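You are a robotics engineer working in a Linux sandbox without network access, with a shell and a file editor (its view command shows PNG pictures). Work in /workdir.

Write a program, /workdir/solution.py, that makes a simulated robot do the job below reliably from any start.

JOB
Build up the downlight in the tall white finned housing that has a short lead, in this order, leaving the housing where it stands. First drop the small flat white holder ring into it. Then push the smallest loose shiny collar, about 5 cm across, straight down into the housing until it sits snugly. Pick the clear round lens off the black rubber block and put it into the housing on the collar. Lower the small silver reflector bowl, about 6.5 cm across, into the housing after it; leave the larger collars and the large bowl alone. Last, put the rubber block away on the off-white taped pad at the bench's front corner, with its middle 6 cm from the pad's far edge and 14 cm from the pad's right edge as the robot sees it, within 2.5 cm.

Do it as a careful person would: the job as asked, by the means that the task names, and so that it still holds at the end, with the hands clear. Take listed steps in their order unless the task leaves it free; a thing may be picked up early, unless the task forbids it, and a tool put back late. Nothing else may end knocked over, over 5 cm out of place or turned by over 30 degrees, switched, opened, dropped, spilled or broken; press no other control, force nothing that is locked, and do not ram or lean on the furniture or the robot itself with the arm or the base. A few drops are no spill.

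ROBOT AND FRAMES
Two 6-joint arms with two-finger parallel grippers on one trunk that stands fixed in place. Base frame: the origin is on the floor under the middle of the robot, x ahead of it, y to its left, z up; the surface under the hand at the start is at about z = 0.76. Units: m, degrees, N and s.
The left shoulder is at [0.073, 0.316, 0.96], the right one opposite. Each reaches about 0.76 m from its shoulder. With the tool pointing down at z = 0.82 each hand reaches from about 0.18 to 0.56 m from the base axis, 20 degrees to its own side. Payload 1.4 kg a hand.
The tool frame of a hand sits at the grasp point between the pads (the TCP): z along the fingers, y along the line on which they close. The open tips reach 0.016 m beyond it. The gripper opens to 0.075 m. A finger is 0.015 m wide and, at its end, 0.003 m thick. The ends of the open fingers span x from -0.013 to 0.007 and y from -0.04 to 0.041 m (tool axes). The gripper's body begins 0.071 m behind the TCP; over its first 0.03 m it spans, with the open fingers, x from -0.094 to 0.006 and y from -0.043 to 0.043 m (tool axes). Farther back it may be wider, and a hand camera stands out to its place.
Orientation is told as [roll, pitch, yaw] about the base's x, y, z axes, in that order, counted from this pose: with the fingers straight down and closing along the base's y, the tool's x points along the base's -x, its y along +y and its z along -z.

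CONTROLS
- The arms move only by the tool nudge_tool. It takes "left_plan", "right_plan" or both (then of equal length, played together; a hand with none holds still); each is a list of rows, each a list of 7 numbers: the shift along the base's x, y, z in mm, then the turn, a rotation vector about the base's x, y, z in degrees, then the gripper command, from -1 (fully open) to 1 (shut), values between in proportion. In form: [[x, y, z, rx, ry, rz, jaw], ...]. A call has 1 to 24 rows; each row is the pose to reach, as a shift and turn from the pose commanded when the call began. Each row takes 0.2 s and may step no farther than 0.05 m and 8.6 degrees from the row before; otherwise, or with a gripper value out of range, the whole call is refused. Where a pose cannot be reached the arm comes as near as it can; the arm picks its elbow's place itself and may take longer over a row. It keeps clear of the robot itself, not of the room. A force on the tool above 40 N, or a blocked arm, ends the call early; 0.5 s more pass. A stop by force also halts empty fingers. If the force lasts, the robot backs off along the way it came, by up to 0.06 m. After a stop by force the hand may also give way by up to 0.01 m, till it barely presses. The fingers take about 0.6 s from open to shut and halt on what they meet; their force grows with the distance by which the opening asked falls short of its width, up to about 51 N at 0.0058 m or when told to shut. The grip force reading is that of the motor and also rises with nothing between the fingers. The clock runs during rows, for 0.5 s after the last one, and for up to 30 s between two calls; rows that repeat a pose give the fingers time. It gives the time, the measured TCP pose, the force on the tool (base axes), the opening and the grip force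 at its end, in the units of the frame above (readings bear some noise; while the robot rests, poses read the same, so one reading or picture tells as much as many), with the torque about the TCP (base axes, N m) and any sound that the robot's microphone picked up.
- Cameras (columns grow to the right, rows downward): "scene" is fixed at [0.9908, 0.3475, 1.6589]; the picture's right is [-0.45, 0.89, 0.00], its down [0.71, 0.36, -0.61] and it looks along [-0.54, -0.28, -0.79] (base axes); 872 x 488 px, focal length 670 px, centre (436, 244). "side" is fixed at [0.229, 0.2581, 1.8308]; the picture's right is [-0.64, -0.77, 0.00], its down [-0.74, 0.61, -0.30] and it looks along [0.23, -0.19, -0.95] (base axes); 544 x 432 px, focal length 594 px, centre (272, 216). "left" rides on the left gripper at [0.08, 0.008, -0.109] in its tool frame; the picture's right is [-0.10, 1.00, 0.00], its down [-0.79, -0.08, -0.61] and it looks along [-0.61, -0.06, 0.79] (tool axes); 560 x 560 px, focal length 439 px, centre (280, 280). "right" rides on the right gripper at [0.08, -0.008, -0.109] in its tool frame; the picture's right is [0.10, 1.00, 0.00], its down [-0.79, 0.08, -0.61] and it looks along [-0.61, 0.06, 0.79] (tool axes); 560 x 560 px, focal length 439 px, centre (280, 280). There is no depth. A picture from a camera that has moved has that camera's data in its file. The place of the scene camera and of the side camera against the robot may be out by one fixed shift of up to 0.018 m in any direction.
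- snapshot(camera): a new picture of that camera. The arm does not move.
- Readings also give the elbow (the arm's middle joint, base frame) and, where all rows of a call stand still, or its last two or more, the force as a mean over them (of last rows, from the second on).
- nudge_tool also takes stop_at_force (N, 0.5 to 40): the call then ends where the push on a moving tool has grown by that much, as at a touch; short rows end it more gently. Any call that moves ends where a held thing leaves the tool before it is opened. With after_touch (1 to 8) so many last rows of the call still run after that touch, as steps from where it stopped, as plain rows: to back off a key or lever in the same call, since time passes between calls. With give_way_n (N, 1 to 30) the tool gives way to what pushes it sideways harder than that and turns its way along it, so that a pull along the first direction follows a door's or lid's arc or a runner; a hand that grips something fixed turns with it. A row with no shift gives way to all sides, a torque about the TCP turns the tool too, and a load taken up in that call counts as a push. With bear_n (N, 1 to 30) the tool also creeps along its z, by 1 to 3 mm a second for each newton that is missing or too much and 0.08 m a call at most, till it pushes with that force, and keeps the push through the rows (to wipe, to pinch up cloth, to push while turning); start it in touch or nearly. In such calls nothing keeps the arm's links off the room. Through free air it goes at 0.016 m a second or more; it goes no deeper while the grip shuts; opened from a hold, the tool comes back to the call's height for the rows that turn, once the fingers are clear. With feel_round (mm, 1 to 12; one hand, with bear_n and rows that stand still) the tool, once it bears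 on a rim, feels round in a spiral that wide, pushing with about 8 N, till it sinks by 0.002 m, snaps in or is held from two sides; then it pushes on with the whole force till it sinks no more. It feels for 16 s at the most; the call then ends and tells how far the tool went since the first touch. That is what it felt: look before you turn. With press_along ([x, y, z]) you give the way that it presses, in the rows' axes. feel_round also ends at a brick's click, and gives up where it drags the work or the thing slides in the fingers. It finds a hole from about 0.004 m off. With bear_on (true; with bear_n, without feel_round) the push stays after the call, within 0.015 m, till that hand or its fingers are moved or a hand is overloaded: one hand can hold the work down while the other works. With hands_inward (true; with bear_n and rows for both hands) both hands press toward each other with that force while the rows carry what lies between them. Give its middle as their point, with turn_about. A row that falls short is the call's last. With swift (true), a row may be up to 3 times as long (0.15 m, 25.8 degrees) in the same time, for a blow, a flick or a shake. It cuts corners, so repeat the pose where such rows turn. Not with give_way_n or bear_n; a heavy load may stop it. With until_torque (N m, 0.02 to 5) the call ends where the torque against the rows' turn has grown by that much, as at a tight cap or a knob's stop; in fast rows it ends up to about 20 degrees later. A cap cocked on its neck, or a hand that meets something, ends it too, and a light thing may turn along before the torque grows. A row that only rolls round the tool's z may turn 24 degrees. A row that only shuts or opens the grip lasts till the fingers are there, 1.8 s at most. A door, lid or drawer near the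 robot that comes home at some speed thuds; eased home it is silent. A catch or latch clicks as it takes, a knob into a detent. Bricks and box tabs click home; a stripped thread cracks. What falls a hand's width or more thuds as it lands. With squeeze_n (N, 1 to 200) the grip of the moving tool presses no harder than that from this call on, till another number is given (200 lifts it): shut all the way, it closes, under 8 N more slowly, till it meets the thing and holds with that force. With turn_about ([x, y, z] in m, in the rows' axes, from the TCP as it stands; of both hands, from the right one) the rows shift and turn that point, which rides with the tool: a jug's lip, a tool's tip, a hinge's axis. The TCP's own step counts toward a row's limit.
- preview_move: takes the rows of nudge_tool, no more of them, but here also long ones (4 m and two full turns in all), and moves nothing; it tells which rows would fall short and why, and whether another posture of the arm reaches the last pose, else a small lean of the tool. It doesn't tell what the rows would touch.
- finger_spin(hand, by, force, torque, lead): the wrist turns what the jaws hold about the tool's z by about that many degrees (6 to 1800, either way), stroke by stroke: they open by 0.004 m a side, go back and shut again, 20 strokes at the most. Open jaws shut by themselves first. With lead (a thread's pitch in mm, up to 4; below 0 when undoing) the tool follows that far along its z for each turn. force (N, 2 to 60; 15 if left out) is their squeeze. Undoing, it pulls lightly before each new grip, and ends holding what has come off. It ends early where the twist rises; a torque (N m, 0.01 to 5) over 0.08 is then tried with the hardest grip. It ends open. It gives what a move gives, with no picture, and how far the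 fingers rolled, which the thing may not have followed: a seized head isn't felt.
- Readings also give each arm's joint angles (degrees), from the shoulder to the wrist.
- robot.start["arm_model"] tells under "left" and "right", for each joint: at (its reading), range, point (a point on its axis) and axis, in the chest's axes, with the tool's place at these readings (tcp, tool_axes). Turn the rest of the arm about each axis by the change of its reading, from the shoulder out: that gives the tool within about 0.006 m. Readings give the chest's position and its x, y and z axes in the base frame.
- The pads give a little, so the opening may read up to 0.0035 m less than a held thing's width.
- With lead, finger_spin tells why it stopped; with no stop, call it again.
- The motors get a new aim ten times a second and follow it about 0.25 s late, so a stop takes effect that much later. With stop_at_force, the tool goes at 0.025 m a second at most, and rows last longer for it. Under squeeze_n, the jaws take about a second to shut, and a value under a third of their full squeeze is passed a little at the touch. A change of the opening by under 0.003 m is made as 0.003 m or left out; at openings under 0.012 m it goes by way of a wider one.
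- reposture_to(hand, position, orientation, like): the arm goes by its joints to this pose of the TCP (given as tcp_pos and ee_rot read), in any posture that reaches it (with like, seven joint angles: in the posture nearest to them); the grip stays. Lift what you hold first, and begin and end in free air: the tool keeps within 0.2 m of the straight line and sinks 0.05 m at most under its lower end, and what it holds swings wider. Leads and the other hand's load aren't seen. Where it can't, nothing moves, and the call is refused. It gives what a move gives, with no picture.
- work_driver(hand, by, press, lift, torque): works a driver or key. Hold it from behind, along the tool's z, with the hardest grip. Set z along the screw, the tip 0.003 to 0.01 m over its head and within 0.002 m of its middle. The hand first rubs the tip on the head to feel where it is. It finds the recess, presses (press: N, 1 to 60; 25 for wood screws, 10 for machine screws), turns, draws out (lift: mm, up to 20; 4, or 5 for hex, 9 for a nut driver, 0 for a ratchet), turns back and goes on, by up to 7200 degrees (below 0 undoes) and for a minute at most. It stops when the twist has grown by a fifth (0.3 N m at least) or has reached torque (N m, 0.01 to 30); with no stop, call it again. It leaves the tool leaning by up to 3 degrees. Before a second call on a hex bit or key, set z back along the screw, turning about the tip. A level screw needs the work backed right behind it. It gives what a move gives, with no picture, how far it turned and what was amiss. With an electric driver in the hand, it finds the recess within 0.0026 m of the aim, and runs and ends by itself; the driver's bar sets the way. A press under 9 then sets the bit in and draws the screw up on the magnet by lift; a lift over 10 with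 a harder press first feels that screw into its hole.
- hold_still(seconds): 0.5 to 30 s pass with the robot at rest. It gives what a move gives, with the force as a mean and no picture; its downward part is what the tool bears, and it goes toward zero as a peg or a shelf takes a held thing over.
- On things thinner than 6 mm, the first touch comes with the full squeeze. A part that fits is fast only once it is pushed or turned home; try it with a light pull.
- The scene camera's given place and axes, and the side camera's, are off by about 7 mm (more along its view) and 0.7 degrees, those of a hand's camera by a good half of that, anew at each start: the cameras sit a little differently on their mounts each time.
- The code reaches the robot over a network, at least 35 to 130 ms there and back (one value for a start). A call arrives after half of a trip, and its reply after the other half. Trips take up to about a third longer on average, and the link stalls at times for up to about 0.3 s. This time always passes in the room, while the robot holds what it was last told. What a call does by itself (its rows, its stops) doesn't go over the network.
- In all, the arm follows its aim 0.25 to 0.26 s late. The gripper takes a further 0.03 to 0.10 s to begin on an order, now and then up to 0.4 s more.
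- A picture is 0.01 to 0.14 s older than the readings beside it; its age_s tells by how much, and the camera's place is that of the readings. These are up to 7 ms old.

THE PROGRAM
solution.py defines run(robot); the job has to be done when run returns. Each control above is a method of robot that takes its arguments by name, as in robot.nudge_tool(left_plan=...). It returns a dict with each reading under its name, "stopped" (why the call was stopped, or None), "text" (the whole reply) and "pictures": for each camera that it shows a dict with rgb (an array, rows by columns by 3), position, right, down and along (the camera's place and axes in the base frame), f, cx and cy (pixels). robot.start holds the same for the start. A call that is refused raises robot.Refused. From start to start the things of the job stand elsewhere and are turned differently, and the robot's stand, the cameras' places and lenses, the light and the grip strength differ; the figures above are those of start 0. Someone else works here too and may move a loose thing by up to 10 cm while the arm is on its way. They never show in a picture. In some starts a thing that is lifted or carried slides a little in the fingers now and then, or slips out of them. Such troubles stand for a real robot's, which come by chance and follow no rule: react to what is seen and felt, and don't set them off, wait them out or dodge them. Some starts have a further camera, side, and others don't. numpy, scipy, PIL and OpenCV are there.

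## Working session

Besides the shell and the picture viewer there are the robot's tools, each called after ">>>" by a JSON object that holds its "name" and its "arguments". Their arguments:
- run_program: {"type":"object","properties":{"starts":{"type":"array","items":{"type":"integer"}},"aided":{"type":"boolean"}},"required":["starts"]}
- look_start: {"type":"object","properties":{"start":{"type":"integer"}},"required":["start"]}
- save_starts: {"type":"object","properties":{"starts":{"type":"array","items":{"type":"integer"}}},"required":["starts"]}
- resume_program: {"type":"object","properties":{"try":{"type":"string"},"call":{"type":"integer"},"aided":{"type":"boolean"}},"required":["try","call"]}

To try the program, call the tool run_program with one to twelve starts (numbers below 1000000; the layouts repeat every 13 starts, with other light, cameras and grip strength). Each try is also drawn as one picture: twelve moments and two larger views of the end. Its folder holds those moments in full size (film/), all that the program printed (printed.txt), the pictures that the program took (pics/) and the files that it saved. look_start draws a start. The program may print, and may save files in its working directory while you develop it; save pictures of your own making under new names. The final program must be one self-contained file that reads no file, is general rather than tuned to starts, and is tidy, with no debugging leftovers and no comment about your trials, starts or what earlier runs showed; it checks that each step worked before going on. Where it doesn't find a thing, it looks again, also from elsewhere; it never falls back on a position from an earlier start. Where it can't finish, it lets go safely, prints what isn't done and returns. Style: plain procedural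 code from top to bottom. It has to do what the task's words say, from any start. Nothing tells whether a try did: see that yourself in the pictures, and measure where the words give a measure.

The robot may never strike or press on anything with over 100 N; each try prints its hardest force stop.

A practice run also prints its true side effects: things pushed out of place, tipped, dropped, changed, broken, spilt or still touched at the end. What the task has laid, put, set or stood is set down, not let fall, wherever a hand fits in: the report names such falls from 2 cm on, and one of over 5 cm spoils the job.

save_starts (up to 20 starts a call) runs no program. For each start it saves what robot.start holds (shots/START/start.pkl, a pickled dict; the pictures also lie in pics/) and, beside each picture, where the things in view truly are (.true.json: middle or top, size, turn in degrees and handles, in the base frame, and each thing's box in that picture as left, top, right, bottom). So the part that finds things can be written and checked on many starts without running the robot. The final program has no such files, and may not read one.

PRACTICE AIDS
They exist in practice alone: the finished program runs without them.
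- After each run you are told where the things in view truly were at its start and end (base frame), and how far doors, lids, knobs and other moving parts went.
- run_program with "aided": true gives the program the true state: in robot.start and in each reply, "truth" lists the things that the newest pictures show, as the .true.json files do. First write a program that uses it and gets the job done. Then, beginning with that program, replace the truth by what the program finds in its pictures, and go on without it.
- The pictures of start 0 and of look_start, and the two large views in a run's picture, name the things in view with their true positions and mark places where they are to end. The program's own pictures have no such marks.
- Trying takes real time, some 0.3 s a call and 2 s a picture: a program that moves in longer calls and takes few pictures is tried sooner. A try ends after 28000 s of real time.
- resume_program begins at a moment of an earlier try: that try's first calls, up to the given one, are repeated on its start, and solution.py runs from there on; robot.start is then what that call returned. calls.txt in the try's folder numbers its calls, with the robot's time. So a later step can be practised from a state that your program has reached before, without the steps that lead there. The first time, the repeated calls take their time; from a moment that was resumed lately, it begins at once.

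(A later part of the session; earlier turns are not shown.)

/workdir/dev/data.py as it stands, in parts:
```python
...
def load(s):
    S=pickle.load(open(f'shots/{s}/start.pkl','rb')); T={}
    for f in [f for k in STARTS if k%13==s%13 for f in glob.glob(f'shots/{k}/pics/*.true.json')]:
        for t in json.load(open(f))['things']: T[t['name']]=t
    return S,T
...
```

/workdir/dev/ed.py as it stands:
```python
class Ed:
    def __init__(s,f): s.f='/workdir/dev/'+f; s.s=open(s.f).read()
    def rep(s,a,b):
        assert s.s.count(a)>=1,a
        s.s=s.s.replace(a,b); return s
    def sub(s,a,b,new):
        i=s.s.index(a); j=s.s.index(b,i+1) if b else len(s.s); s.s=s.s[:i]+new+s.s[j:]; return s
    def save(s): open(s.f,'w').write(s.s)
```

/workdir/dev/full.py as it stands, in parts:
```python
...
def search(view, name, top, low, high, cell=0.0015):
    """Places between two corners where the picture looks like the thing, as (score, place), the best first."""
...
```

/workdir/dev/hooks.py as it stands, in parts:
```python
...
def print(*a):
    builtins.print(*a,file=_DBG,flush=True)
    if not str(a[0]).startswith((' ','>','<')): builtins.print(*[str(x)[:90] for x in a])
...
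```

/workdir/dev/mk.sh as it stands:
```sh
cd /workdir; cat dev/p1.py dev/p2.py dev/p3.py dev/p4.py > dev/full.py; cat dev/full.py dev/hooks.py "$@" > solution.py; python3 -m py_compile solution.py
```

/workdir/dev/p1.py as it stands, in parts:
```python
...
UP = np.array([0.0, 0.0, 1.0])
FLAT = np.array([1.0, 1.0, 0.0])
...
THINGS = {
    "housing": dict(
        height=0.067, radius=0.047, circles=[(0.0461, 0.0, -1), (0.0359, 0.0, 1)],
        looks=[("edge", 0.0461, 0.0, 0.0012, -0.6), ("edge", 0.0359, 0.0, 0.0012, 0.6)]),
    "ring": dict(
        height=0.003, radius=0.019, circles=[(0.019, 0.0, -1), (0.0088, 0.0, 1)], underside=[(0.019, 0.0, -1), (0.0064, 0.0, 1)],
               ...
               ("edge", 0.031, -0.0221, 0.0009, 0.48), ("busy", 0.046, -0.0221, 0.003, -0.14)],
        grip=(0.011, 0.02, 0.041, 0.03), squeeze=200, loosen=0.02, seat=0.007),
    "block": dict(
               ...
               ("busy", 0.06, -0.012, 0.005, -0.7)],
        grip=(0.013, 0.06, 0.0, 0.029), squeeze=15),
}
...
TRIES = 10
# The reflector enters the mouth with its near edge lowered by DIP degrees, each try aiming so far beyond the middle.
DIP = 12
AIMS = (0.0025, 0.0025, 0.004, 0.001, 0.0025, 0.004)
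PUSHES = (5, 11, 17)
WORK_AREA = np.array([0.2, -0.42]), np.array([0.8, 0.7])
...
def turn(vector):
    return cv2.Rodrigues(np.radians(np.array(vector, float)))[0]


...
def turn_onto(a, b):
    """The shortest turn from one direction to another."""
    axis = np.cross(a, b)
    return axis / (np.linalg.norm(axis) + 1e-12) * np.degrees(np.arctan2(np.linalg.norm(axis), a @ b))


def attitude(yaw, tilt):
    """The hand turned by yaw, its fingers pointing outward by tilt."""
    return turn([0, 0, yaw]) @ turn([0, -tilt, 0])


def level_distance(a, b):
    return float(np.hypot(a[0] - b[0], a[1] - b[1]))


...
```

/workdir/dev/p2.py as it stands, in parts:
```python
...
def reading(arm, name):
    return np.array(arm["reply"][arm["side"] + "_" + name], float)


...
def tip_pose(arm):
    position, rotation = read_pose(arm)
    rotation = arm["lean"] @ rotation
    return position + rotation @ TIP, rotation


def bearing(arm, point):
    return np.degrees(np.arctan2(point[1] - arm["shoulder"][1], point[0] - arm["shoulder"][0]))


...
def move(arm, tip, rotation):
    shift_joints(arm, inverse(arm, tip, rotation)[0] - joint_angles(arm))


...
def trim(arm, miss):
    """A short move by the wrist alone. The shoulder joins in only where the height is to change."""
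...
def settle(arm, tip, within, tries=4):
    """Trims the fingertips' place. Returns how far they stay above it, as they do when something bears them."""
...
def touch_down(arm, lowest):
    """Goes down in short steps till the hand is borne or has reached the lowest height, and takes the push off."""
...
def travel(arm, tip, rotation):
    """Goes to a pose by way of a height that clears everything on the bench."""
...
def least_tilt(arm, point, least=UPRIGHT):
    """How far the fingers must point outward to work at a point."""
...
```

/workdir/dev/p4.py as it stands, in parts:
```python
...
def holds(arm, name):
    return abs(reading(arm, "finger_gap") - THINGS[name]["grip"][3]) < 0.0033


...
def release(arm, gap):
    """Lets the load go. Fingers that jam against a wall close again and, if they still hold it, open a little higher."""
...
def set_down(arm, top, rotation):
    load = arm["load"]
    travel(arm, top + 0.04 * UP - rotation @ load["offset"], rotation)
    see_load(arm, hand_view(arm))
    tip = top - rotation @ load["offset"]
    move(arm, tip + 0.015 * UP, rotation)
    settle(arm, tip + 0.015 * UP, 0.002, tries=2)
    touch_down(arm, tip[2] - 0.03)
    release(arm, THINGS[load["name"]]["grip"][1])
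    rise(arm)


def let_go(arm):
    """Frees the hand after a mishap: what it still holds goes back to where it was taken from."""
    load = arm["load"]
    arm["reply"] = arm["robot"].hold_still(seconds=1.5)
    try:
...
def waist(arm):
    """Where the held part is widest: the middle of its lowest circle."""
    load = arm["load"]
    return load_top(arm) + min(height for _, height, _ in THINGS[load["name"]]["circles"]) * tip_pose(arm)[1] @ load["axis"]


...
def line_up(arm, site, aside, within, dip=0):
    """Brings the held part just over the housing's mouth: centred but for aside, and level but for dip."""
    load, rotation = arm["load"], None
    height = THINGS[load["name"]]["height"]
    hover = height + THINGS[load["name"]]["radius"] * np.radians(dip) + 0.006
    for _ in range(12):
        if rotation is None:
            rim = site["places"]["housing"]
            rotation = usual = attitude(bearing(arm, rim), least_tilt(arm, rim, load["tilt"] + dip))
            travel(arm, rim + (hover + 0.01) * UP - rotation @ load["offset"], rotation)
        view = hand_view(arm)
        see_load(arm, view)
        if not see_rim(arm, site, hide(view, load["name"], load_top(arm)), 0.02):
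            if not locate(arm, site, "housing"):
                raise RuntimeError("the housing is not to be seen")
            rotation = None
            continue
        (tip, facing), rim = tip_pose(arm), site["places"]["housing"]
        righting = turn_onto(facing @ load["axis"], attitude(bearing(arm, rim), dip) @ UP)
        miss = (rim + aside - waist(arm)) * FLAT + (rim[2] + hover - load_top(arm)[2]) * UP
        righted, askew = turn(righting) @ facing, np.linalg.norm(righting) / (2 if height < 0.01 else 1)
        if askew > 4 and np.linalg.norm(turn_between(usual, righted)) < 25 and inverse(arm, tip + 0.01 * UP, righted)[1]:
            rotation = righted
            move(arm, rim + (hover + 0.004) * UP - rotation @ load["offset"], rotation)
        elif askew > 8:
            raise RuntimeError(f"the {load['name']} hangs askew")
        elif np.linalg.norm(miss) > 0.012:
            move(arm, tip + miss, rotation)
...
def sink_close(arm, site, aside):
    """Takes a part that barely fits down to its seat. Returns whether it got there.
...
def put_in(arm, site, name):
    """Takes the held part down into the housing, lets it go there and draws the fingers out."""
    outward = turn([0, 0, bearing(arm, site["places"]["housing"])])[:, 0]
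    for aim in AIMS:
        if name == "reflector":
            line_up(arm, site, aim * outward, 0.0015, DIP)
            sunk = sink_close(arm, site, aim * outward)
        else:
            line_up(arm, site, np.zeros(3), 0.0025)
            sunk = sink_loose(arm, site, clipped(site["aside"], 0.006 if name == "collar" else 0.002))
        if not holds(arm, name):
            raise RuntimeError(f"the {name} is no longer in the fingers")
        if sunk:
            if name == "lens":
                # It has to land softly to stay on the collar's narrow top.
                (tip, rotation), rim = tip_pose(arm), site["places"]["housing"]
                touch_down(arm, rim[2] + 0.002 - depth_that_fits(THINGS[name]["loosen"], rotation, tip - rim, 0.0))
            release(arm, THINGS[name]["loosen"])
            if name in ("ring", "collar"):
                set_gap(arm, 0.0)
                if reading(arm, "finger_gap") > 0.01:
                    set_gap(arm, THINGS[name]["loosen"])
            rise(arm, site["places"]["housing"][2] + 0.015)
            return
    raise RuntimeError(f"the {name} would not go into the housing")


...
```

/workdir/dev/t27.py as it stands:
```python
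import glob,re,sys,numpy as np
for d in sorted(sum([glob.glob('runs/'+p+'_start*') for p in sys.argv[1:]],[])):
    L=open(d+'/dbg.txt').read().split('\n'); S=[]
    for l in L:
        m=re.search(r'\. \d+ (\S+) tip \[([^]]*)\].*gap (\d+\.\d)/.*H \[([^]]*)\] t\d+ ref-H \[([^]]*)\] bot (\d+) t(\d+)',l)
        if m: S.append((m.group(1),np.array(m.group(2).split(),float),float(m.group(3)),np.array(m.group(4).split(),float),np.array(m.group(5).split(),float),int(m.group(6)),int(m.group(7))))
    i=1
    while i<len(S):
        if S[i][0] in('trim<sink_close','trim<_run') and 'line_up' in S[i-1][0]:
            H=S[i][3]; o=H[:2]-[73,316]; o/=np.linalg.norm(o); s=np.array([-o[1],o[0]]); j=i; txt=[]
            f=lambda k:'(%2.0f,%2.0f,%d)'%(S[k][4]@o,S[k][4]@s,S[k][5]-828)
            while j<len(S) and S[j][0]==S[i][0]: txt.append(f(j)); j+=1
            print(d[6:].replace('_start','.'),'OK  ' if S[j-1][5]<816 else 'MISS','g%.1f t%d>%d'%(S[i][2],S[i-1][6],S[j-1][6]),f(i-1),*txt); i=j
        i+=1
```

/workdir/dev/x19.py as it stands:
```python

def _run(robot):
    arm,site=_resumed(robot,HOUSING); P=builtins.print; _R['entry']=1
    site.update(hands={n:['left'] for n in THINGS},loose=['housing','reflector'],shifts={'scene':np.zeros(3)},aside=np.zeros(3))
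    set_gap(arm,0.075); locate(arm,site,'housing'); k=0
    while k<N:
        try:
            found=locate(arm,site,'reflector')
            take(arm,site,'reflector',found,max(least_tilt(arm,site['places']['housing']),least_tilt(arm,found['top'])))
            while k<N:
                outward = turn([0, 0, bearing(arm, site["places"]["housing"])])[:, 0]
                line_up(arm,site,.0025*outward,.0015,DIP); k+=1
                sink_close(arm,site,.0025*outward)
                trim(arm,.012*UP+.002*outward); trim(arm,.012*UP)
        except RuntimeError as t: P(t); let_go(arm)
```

```bash
cd /workdir/dev && python3 - <<'E'
from ed import Ed
e=Ed('p1.py')
e.rep('''# The reflector enters the mouth with its near edge lowered by DIP degrees, each try aiming so far beyond the middle.
DIP = 12
AIMS = (0.0025, 0.0025, 0.004, 0.001, 0.0025, 0.004)
''','''# The reflector enters the mouth with its near edge lowered by DIP degrees. Each try lowers a slightly different point of it.
DIP = 12
SWERVES = (0, 18, -18, 9, -9, 18)
''')
e.save()
e=Ed('p4.py')
e.rep('''    """Brings the held part just over the housing's mouth: centred but for aside, and level but for dip."""''',
'''    """Brings the held part just over the housing's mouth: centred but for aside, and level but for a dip away from aside."""''')
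e.rep('''        righting = turn_onto(facing @ load["axis"], attitude(bearing(arm, rim), dip) @ UP)
''','''        righting = turn_onto(facing @ load["axis"], attitude(np.degrees(np.arctan2(aside[1], aside[0])), dip) @ UP)
''')
e.rep('''            rotation = usual = attitude(bearing(arm, rim), least_tilt(arm, rim, load["tilt"] + dip))
''','''            rotation = usual = attitude(bearing(arm, rim), least_tilt(arm, rim, load["tilt"] + dip))
''')
e.rep('''    outward = turn([0, 0, bearing(arm, site["places"]["housing"])])[:, 0]
    for aim in AIMS:
        if name == "reflector":
            line_up(arm, site, aim * outward, 0.0015, DIP)
            sunk = sink_close(arm, site, aim * outward)
''','''    for swerve in SWERVES:
        if name == "reflector":
            aside = 0.0025 * turn([0, 0, bearing(arm, site["places"]["housing"]) + swerve])[:, 0]
            line_up(arm, site, aside, 0.0015, DIP)
            sunk = sink_close(arm, site, aside)
''')
e.rep('''    load = arm["load"]
    arm["reply"] = arm["robot"].hold_still(seconds=1.5)
    try:
        if load and abs(reading(arm, "finger_gap") - THINGS[load["name"]]["grip"][2]) > 0.003:
            tip = load["origin"] - load["rotation"] @ load["offset"]
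            if level_distance(tip, tip_pose(arm)[0]) > 0.012:
                travel(arm, tip + 0.02 * UP, load["rotation"])
            move(arm, tip + 0.006 * UP, load["rotation"])
            settle(arm, tip + 0.001 * UP, 0.002, tries=2)
            release(arm, THINGS[load["name"]]["grip"][1])
''','''    load = arm["load"]
    for _ in range(8):
        # Fingers that have lost their load take a while to shut.
        gap = reading(arm, "finger_gap")
        arm["reply"] = arm["robot"].hold_still(seconds=1.0)
        if abs(reading(arm, "finger_gap") - gap) < 0.0006:
            break
    try:
        if load and abs(reading(arm, "finger_gap") - THINGS[load["name"]]["grip"][2]) > 0.0015:
            tip = load["origin"] - load["rotation"] @ load["offset"]
            if level_distance(tip, tip_pose(arm)[0]) > 0.012 or tip_pose(arm)[0][2] > tip[2] + 0.05:
                travel(arm, tip + 0.04 * UP, load["rotation"])
            touch_down(arm, tip[2] + 0.002)
            release(arm, THINGS[load["name"]]["grip"][1])
''')
e.save()
E
cd /workdir; grep -n "build_in \['reflector" runs/059_start109/dbg.txt; grep -n "def touch_down" -A10 dev/p2.py | head -0
python3 - <<'E'
s=open('/workdir/dev/x19.py').read()
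s=s.replace('''outward = turn([0, 0, bearing(arm, site["places"]["housing"])])[:, 0]''','''outward = turn([0, 0, bearing(arm, site["places"]["housing"])+SW[k%len(SW)]])[:, 0]''')
s=s.replace("                sink_close(arm,site,.0025*outward)\n","""                aside=.0025*outward; rim=site['places']['housing']
                for _ in range(3):
                    if waist(arm)[2] > rim[2] + 0.0075:
                        trim(arm, rim + 0.0065 * UP + aside - waist(arm))
                trim(arm, (rim - 0.004 * outward - waist(arm)) * FLAT)
                for _ in range(2):
                    if waist(arm)[2] > rim[2] - 0.007:
                        trim(arm, (rim[2] - 0.011 - waist(arm)[2]) * UP)
                P(SW[(k-1)%len(SW)],waist(arm)[2] < rim[2] - 0.007,end='; ')
""").replace("trim(arm,.012*UP+.002*outward); trim(arm,.012*UP)","up(arm,outward)")
s+='''
def up(arm,outward): trim(arm,.012*UP+.002*outward); trim(arm,.012*UP)
'''
open('/workdir/dev/x19.py','w').write(s)
E
```

```text
188:> build_in ['reflector'] t=123.7 call=140
```

```bash
cd /workdir/dev && python3 - <<'E'
from ed import Ed
e=Ed('p4.py')
e.rep('''        righting = turn_onto(facing @ load["axis"], attitude(np.degrees(np.arctan2(aside[1], aside[0])), dip) @ UP)
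''','''        righting = turn_onto(facing @ load["axis"], dipped @ UP)
''')
e.rep('''            rotation = usual = attitude(bearing(arm, rim), least_tilt(arm, rim, load["tilt"] + dip))
''','''            rotation = usual = dipped @ attitude(bearing(arm, rim), least_tilt(arm, rim, load["tilt"] + dip) - dip)
''')
e.rep('''    height = THINGS[load["name"]]["height"]
    hover''','''    height, dipped = THINGS[load["name"]]["height"], turn(dip * np.cross(aside, UP) / (np.linalg.norm(aside) + 1e-9))
    hover''')
e.save()
E
cd /workdir; python3 -c "
import sys; sys.path.insert(0,'dev')
from full import *
print(turn(12*np.cross([1,0,0],UP))-attitude(0,12))"
(echo "HOUSING=[.598,.131,.835];N=21;SW=[0,18,-18]"; cat dev/xr.py dev/x19.py) > /tmp/x.py; sh dev/mk.sh /tmp/x.py
```

```text
[[0. 0. 0.]
 [0. 0. 0.]
 [0. 0. 0.]]
```

>>> {"name": "resume_program", "arguments": {"try": "059_start109", "call": 140, "aided": true}}

```text
start 109: the program ran to its end; ended at 423 s after 371 calls; force stops 0; side effects: reflector is still touched; picture: runs/060_start109/film.png
truly, at the start (base frame, m): holder ring middle [0.516, 0.435, 0.762], turned -82.0 degrees; downlight housing middle [0.598, 0.131, 0.794], turned -64.0 degrees; reflector collar middle [0.41, 0.09, 0.774], turned -90.0 degrees; first housing mouth top [0.598, 0.131, 0.775], turned -56.0 degrees; lens middle [0.39, 0.19, 0.785], turned -90.0 degrees; reflector middle [0.43, 0.29, 0.776], turned -90.0 degrees; rubber block middle [0.39, 0.19, 0.772], turned -90.0 degrees; taped work pad top [0.384, -0.132, 0.762], turned -90.0 degrees; right driver bit middle [0.375, -0.255, 0.917], turned to -0.0 degrees (shut 0.0, open 360.0); right torque collar middle [0.375, -0.255, 0.971], turned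 to 60.0 degrees (shut 0.0, open 200.0); tape roll middle [0.499, -0.318, 0.786], turned -90.0 degrees; LED test bulb middle [0.417, -0.451, 0.69], turned 0.0 degrees; right start lever middle [0.388, -0.276, 1.057], turned to -0.0 degrees (shut 0.0, open 4.0); rail light plug middle [0.554, -0.461, 0.701], turned 180.0 degrees; electric screwdriver middle [0.376, -0.255, 1.085], turned -60.0 degrees; tissue paper middle [0.314, -0.165, 0.762], its own corners [[0.274, -0.146, 0.762], [0.295, -0.205, 0.762], [0.353, -0.183, 0.762], [0.332, -0.125, 0.762]], 100% lying open
truly, at the end (base frame, m): holder ring middle [0.588, 0.142, 0.778], turned -123.0 degrees; downlight housing middle [0.589, 0.139, 0.794], turned -71.0 degrees; reflector collar middle [0.588, 0.145, 0.79], turned -83.0 degrees; first housing mouth top [0.589, 0.139, 0.775], turned -63.0 degrees; lens middle [0.589, 0.144, 0.805], turned -115.0 degrees; reflector middle [0.592, 0.139, 0.864], turned -108.0 degrees; rubber block middle [0.39, 0.19, 0.772], turned -90.0 degrees; taped work pad top [0.384, -0.132, 0.762], turned -90.0 degrees; lead connector middle [0.503, 0.118, 0.763], turned -86.0 degrees; right driver bit middle [0.375, -0.255, 0.917], turned to -0.0 degrees (shut 0.0, open 360.0); right torque collar middle [0.375, -0.255, 0.971], turned to 60.0 degrees (shut 0.0, open 200.0); tape roll middle [0.499, -0.318, 0.786], turned -90.0 degrees; screw middle [0.59, -0.015, 0.762], turned 105.0 degrees; screw middle [0.615, -0.012, 0.762], turned 106.0 degrees; screw middle [0.598, -0.016, 0.766], turned -80.0 degrees; screw middle [0.607, -0.013, 0.762], turned -78.0 degrees
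truly, parts that move: right driver bit turns from 0 (shut) to 360 (open) degrees: -0 at the start, -0 to -0 on the way, -0 at the end; right torque collar turns from 0 (shut) to 200 (open) degrees: 60 at the start, 60 to 60 on the way, 60 at the end; right start lever turns from 0 (shut) to 4 (open) degrees: -0 at the start, -0 to -0 on the way, -0 at the end
0 True; 18 True; -18 False; 0 True; 18 True; -18 False; 0 False; 18 True; the reflector is no longer in the fingers
-18 False; 0 True; 18 True; -18 False; 0 True; 18 True; -18 True; 0 True; 18 True; -18 True; 0 True; 18 True; -18 False; calls 371 pics 86 real 415 s cpu 14
```

```bash
cd /workdir; python3 dev/t27.py 060
```

```text
60.109 OK   g30.6 t12>9 ( 0, 0,2) ( 0, 0,-3) ( 0, 0,-3) ( 0, 0,-3) (-4,-0,-6) (-4,-0,-20)
60.109 OK   g30.7 t13>11 ( 0, 0,2) (-2, 0,-10) (-4,-1,-10) (-4,-1,-24)
60.109 MISS g31.0 t11>11 ( 0,-1,3) (-1,-0,-6) (-2, 2,-6) ( 2, 2,-6) ( 5, 2,-6)
60.109 OK   g31.4 t12>9 ( 1,-1,3) ( 1,-1,-2) ( 1,-2,-4) (-2,-2,-7) (-3,-1,-21)
60.109 OK   g31.7 t12>10 ( 1,-1,1) ( 3,-2,-5) ( 1,-2,-7) (-4,-1,-9) (-4,-1,-22)
60.109 MISS g31.8 t12>10 ( 0,-1,7) (-1,-0,-4) (-3, 1,-6) (-3, 1,-6) ( 1, 3,-6)
60.109 MISS g32.3 t13>12 (-1,-0,4) ( 2, 1,-1) ( 1, 0,-4) (-5, 0,-7) (-3, 1,-8) (-3, 1,-8)
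60.109 OK   g33.3 t14>16 (-0, 1,0) ( 0,-1,-9) (-3,-2,-10) (-5,-2,-29)
60.109 MISS g30.6 t12>11 (-1,-1,3) ( 2,-0,0) ( 1, 1,-3) (-5, 2,-5) (-3, 1,-7) (-0, 1,-7)
60.109 OK   g30.7 t11>8 ( 0,-1,7) ( 2, 1,-2) ( 1, 0,-4) (-4,-0,-7) (-3,-0,-20)
60.109 OK   g30.7 t13>10 (-1,-0,4) (-1,-0,-3) (-1,-0,-6) (-4,-3,-7) (-3,-2,-23)
60.109 MISS g30.9 t13>11 ( 1,-1,4) ( 1,-1,-4) (-4, 1,-7) (-3, 1,-7) (-1, 2,-7)
60.109 OK   g31.0 t11>9 ( 0,-1,2) (-1,-1,-8) (-2, 0,-8) (-3,-1,-23)
60.109 OK   g31.0 t13>11 ( 0,-1,0) ( 2,-2,-5) ( 2,-2,-7) (-1,-3,-8) (-2,-3,-22)
60.109 OK   g31.0 t13>10 ( 2, 1,6) ( 1, 0,-2) ( 0, 0,-6) (-4, 2,-7) (-4, 2,-21)
60.109 OK   g31.2 t13>10 (-1,-0,2) (-2,-1,-3) (-4,-0,-7) (-4,-1,-23)
60.109 OK   g31.2 t13>11 (-1,-0,2) (-2,-1,-9) (-5,-2,-10) (-5,-2,-23)
60.109 OK   g31.2 t10>8 ( 0, 0,4) ( 1, 0,-3) (-3, 1,-8) (-3, 1,-17)
60.109 OK   g31.4 t12>9 ( 1, 0,7) ( 0,-1,-2) (-1, 1,-8) (-3,-0,-8) (-3,-0,-19)
60.109 OK   g31.4 t12>10 (-1,-1,3) (-3,-1,-9) (-3,-2,-9) (-4,-1,-22)
60.109 MISS g31.4 t11>10 ( 0,-1,6) (-1,-1,-3) (-5, 2,-5) (-3, 1,-6) ( 1, 3,-6)
```

```bash
cd /workdir; python3 - <<'E'
import glob,re,collections
D=collections.defaultdict(list)
for d in sorted(glob.glob('runs/05[0-9]_start*')):
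    L=open(d+'/dbg.txt').read().split('\n'); g=None
    for l in L:
        m=re.search(r'gap (\d+\.\d)/',l)
        if m: g=float(m.group(1))
        m=re.search(r'see_load (\w+)',l)
        if m and int(d[5:8]) in (50,51,53,59): D[m.group(1)].append(g)
for k,v in D.items(): v.sort(); print(k,len(v),v[:4],v[len(v)//2],v[-4:])
E
grep -A8 "confirm reflector" runs/059_start1*/dbg.txt | grep "gap>41" | sed 's/.*start\([0-9]*\).*gap \([0-9.]*\).*/\1:\2/' | tr '\n' ' '; grep -n "build_in \['reflector" runs/053_start103/dbg.txt runs/050_start34/dbg.txt;  grep -m1 -o "H \[[0-9 ]*\]" runs/053_start103/dbg.txt runs/050_start34/dbg.txt
```

```text
ring 127 [36.0, 36.0, 36.0, 36.0] 36.9 [37.4, 37.4, 37.4, 37.4]
collar 105 [50.3, 50.3, 50.3, 50.3] 51.0 [52.1, 52.1, 52.1, 52.1]
lens 123 [43.4, 43.4, 43.4, 43.4] 43.5 [43.7, 43.7, 43.7, 44.5]
reflector 178 [29.6, 29.8, 29.8, 29.8] 31.7 [34.6, 34.6, 34.6, 34.6]
block 68 [27.9, 27.9, 28.0, 28.0] 28.4 [29.0, 29.0, 29.4, 30.0]
102:31.0 109:30.4 109:31.4 111:32.5 111:31.2 112:30.3 113:29.6 114:32.6 114:30.1 115:30.6 116:29.8 runs/053_start103/dbg.txt:203:> build_in ['reflector'] t=129.7 call=153
runs/050_start34/dbg.txt:184:> build_in ['reflector'] t=110.5 call=138
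runs/053_start103/dbg.txt:H [575 148 794]
runs/050_start34/dbg.txt:H [572  58 794]
```

```bash
cd /workdir/dev && python3 - <<'E'
from ed import Ed
e=Ed('p1.py')
e.rep('grip=(0.011, 0.02, 0.041, 0.03)','grip=(0.0115, 0.02, 0.041, 0.0298)')
e.rep('grip=(0.013, 0.06, 0.0, 0.029)','grip=(0.013, 0.06, 0.0, 0.0286)')
e.save()
e=Ed('p4.py')
e.rep('< 0.0033','< 0.0027')
e.save()
E
cd /workdir; (echo "HOUSING=[.572,.058,.835];N=18;SW=[0,18,-18]"; cat dev/xr.py dev/x19.py) > /tmp/x.py; sh dev/mk.sh /tmp/x.py
```

```text
(no output)
```

>>> {"name": "resume_program", "arguments": {"try": "050_start34", "call": 138, "aided": true}}

```text
start 34: the program ran to its end; ended at 362 s after 329 calls; force stops 0; side effects: reflector is still touched; picture: runs/061_start34/film.png
truly, at the start (base frame, m): holder ring middle [0.593, 0.202, 0.762], turned 20.0 degrees; downlight housing middle [0.572, 0.058, 0.794], turned 121.0 degrees; reflector collar middle [0.41, -0.01, 0.774], turned -90.0 degrees; first housing mouth top [0.572, 0.058, 0.775], turned 129.0 degrees; lens middle [0.39, 0.09, 0.785], turned -90.0 degrees; reflector middle [0.43, 0.19, 0.776], turned -90.0 degrees; rubber block middle [0.39, 0.09, 0.772], turned -90.0 degrees; taped work pad top [0.384, -0.232, 0.762], turned -90.0 degrees; right torque collar middle [0.375, -0.355, 0.971], turned to 60.0 degrees (shut 0.0, open 200.0); electric screwdriver middle [0.376, -0.355, 1.085], turned -60.0 degrees; right driver bit middle [0.374, -0.355, 0.917], turned to -0.0 degrees (shut 0.0, open 360.0); tissue paper middle [0.314, -0.265, 0.762], its own corners [[0.274, -0.246, 0.762], [0.295, -0.305, 0.762], [0.353, -0.283, 0.762], [0.332, -0.225, 0.762]], 100% lying open; right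 start lever middle [0.388, -0.376, 1.057], turned to -0.0 degrees (shut 0.0, open 4.0); tissue paper middle [0.36, 0.306, 0.762], its own corners [[0.351, 0.303, 0.764], [0.356, 0.297, 0.76], [0.369, 0.308, 0.76], [0.363, 0.315, 0.76]], 100% lying open; large reflector collar middle [0.418, 0.652, 0.78], turned -22.0 degrees; small downlight housing middle [0.541, -0.219, 0.783], turned -90.0 degrees
truly, at the end (base frame, m): holder ring middle [0.562, 0.063, 0.778], turned 7.0 degrees; downlight housing middle [0.563, 0.062, 0.794], turned 118.0 degrees; reflector collar middle [0.561, 0.063, 0.79], turned -73.0 degrees; first housing mouth top [0.563, 0.062, 0.775], turned 126.0 degrees; lens middle [0.56, 0.063, 0.805], turned -120.0 degrees; reflector middle [0.562, 0.065, 0.855], turned -100.0 degrees; rubber block middle [0.39, 0.09, 0.772], turned -90.0 degrees; taped work pad top [0.384, -0.232, 0.762], turned -90.0 degrees; downlight lead middle [0.608, 0.083, 0.764]; lead connector middle [0.647, 0.084, 0.763], turned 88.0 degrees; screw middle [0.59, -0.115, 0.762], turned 105.0 degrees; screw middle [0.578, -0.119, 0.762], turned 98.0 degrees; screw middle [0.598, -0.117, 0.762], turned 100.0 degrees; screw middle [0.598, -0.116, 0.766], turned -80.0 degrees; screw middle [0.615, -0.113, 0.762], turned 106.0 degrees; screw middle [0.607, -0.113, 0.762], turned -78.0 degrees
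truly, parts that move: right torque collar turns from 0 (shut) to 200 (open) degrees: 60 at the start, 60 to 60 on the way, 60 at the end; right driver bit turns from 0 (shut) to 360 (open) degrees: -0 at the start, -0 to -0 on the way, -0 at the end; right start lever turns from 0 (shut) to 4 (open) degrees: -0 at the start, -0 to -0 on the way, -0 at the end
0 True; 18 False; -18 True; 0 True; 18 True; -18 True; 0 True; 18 True; -18 True; 0 True; 18 True; -18 True; 0 True; 18 True; the reflector is no longer in the fingers
the reflector is not to be seen under the hand
-18 True; 0 True; 18 True; -18 True; calls 329 pics 76 real 322 s cpu 12
```

```bash
cd /workdir; (echo "HOUSING=[.575,.148,.835];N=18;SW=[0,18,-18]"; cat dev/xr.py dev/x19.py) > /tmp/x.py; sh dev/mk.sh /tmp/x.py
```

```text
(no output)
```

>>> {"name": "resume_program", "arguments": {"try": "053_start103", "call": 153, "aided": true}}

```text
start 103: the program ran to its end; ended at 319 s after 263 calls; force stops 0; side effects: reflector is still touched; picture: runs/062_start103/film.png
truly, at the start (base frame, m): holder ring middle [0.437, 0.376, 0.762], turned 149.0 degrees; downlight housing middle [0.575, 0.148, 0.794], turned 71.0 degrees; reflector collar middle [0.41, 0.09, 0.774], turned -90.0 degrees; first housing mouth top [0.575, 0.148, 0.775], turned 79.0 degrees; lens middle [0.39, 0.19, 0.785], turned -90.0 degrees; reflector middle [0.43, 0.29, 0.776], turned -90.0 degrees; rubber block middle [0.39, 0.19, 0.772], turned -90.0 degrees; taped work pad top [0.384, -0.132, 0.762], turned -90.0 degrees; right driver bit middle [0.375, -0.255, 0.917], turned to -0.0 degrees (shut 0.0, open 360.0); right torque collar middle [0.375, -0.255, 0.971], turned to 60.0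 degrees (shut 0.0, open 200.0); tape roll middle [0.499, -0.318, 0.786], turned -90.0 degrees; LED test bulb middle [0.417, -0.451, 0.69], turned 0.0 degrees; right start lever middle [0.388, -0.276, 1.057], turned to -0.0 degrees (shut 0.0, open 4.0); rail light plug middle [0.554, -0.461, 0.701], turned 180.0 degrees; electric screwdriver middle [0.376, -0.255, 1.085], turned -60.0 degrees; tissue paper middle [0.314, -0.165, 0.762], its own corners [[0.274, -0.146, 0.762], [0.295, -0.205, 0.762], [0.353, -0.183, 0.762], [0.332, -0.125, 0.762]], 100% lying open
truly, at the end (base frame, m): holder ring middle [0.562, 0.149, 0.778], turned 136.0 degrees; downlight housing middle [0.566, 0.148, 0.794], turned 77.0 degrees; reflector collar middle [0.561, 0.15, 0.79], turned -68.0 degrees; first housing mouth top [0.566, 0.148, 0.775], turned 85.0 degrees; lens middle [0.562, 0.151, 0.805], turned -95.0 degrees; reflector middle [0.562, 0.149, 0.85], turned -105.0 degrees; rubber block middle [0.39, 0.19, 0.772], turned -90.0 degrees; taped work pad top [0.384, -0.132, 0.762], turned -90.0 degrees; downlight lead middle [0.613, 0.133, 0.764]; lead connector middle [0.642, 0.107, 0.763], turned 43.0 degrees; right driver bit middle [0.375, -0.255, 0.917], turned to -0.0 degrees (shut 0.0, open 360.0); right torque collar middle [0.375, -0.255, 0.971], turned to 60.0 degrees (shut 0.0, open 200.0); tape roll middle [0.499, -0.318, 0.786], turned -90.0 degrees; screw middle [0.59, -0.015, 0.762], turned 105.0 degrees; screw middle [0.598, -0.016, 0.766], turned -80.0 degrees; screw middle [0.598, -0.017, 0.762], turned 100.0 degrees
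truly, parts that move: right driver bit turns from 0 (shut) to 360 (open) degrees: -0 at the start, -0 to -0 on the way, -0 at the end; right torque collar turns from 0 (shut) to 200 (open) degrees: 60 at the start, 60 to 60 on the way, 60 at the end; right start lever turns from 0 (shut) to 4 (open) degrees: -0 at the start, -0 to -0 on the way, -0 at the end
0 True; 18 True; -18 True; 0 True; 18 True; -18 True; 0 True; 18 True; -18 True; 0 True; 18 False; -18 True; 0 True; 18 True; -18 True; 0 True; 18 False; -18 True; calls 263 pics 61 real 276 s cpu 9
```

```bash
cd /workdir; ls runs | tail -3; awk '/> let_go/{c++} c==1{print} c==2{exit}' runs/061_start34/dbg.txt | sed 's/^ *//; s/  */ /g; s/\[ /[/g; s/ H \[[0-9 -]*\] t0//; s/ F \[[^]]*\]//' | cut -c1-140 | head -44
```

```text
060_start109
061_start34
062_start103
> let_go [] t=274.6 call=224
. 226 travel<let_go tip [518.2 99.5 872.5] gap 32.5/0 ref-H [-45 38] bot 844 t10
. 227 travel<let_go tip [474.6 143.1 874.3] gap 32.5/0 ref-H [-88 82] bot 851 t6
. 228 move<travel tip [431. 187. 876.4] gap 32.5/0 ref-H [-132 126] bot 856 t2
. 229 move<travel tip [425.9 187.3 814.5] gap 32.5/0 ref-H [-137 128] bot 796 t1
> touch_down [np.float64(0.7782192107029626)] t=279.8 call=229
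. 230 trim<touch_down tip [426.5 186.3 811.2] gap 32.5/0 ref-H [-136 127] bot 793 t1
. 231 trim<touch_down tip [426.6 186.6 808.3] gap 32.5/0 ref-H [-136 127] bot 790 t1
. 232 trim<touch_down tip [426.4 186.2 805.1] gap 32.5/0 ref-H [-136 127] bot 787 t1
. 233 trim<touch_down tip [424.6 187.4 801.2] gap 32.5/0 ref-H [-138 128] bot 783 t1
. 234 trim<touch_down tip [425. 187.3 797.9] gap 32.5/0 ref-H [-137 128] bot 780 t1
. 235 trim<touch_down tip [424.1 187.2 794.5] gap 32.5/0 ref-H [-138 128] bot 776 t1
. 236 trim<touch_down tip [425.5 187.4 791.7] gap 32.5/0 ref-H [-137 128] bot 774 t1
. 237 trim<touch_down tip [424.1 188.5 787.5] gap 32.5/0 ref-H [-138 129] bot 770 t1
. 238 trim<touch_down tip [424.8 187.5 785.3] gap 32.5/0 ref-H [-137 129] bot 767 t1
. 239 trim<touch_down tip [423.7 188.2 781.6] gap 32.5/0 ref-H [-139 129] bot 764 t1
. 240 trim<touch_down tip [425. 187.6 779.7] gap 32.5/0 ref-H [-137 129] bot 761 t1
. 241 trim<touch_down tip [425.1 187.6 777.7] gap 32.5/0 ref-H [-137 129] bot 760 t1
< tip [425.1 187.6 777.7] gap 32.5 None
release reflector top [423.8 187.7 790.5] off [-1.3 0.1 12.8]
TRUE [('reflector', [0.427, 0.191, 0.777], 1, [0.76, 0.795]), ('housing', [0.564, 0.062, 0.794], 0, [0.76, 0.828])]
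. 242 gap>20.0 tip [424.8 187.5 776.6] gap 20.2/0 ref-H [-137 128] bot 760 t0
TRUE [('reflector', [0.427, 0.19, 0.776], 0, [0.76, 0.793]), ('housing', [0.564, 0.062, 0.794], 0, [0.76, 0.828])]
. 243 move<rise tip [428.6 187.4 881.3] gap 20.2/0 ref-H [-137 128] bot 760 t0
. 244 gap>75.0 tip [426.8 187.8 880.9] gap 75.0/0 ref-H [-137 128] bot 760 t0
> locate ['reflector'] t=293.5 call=244
. 246 move<travel tip [380.1 201.2 933.8] gap 75.0/0 ref-H [-137 128] bot 760 t0
[93] confirm reflector [421.2 193.5 787.9] d [-1.8 0.5 2.9] tilt [1.7 -0.5] q 0.82 err [-5.8 3.5 2.9]
> take ['reflector', 23] t=295.1 call=247
. 248 gap>52.0 tip [380.6 200.8 934.2] gap 52.0/0 ref-H [-137 128] bot 760 t0
. 249 move<travel tip [420.1 188.7 875.4] gap 52.0/0 ref-H [-137 128] bot 760 t0
. 250 move<travel tip [418.2 187.6 823.5] gap 52.0/0 ref-H [-139 130] bot 760 t0
[94] confirm reflector [420.5 191.3 789.6] d [0.8 2.7 1.8] tilt [1.2 1.1] q 0.80 err [-2.5 -1.7 4.6]
. 252 gap>20.0 tip [417.9 187.4 822.3] gap 20.0/0 ref-H [-181 167] bot 760 t0
. 253 move<take tip [419.4 190.6 799.4] gap 20.0/0 ref-H [-181 167] bot 760 t0
. 254 trim<settle tip [421.2 190.3 799.5] gap 20.0/0 ref-H [-181 167] bot 760 t0
[95] confirm reflector [385.3 218.6 792.9] d [-36.2 28.3 3.3] tilt [1.3 0.5] q 0.07 err [2.3 -10.4 7.9]
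< raised take RuntimeError('the reflector is not to be seen under the hand')
```

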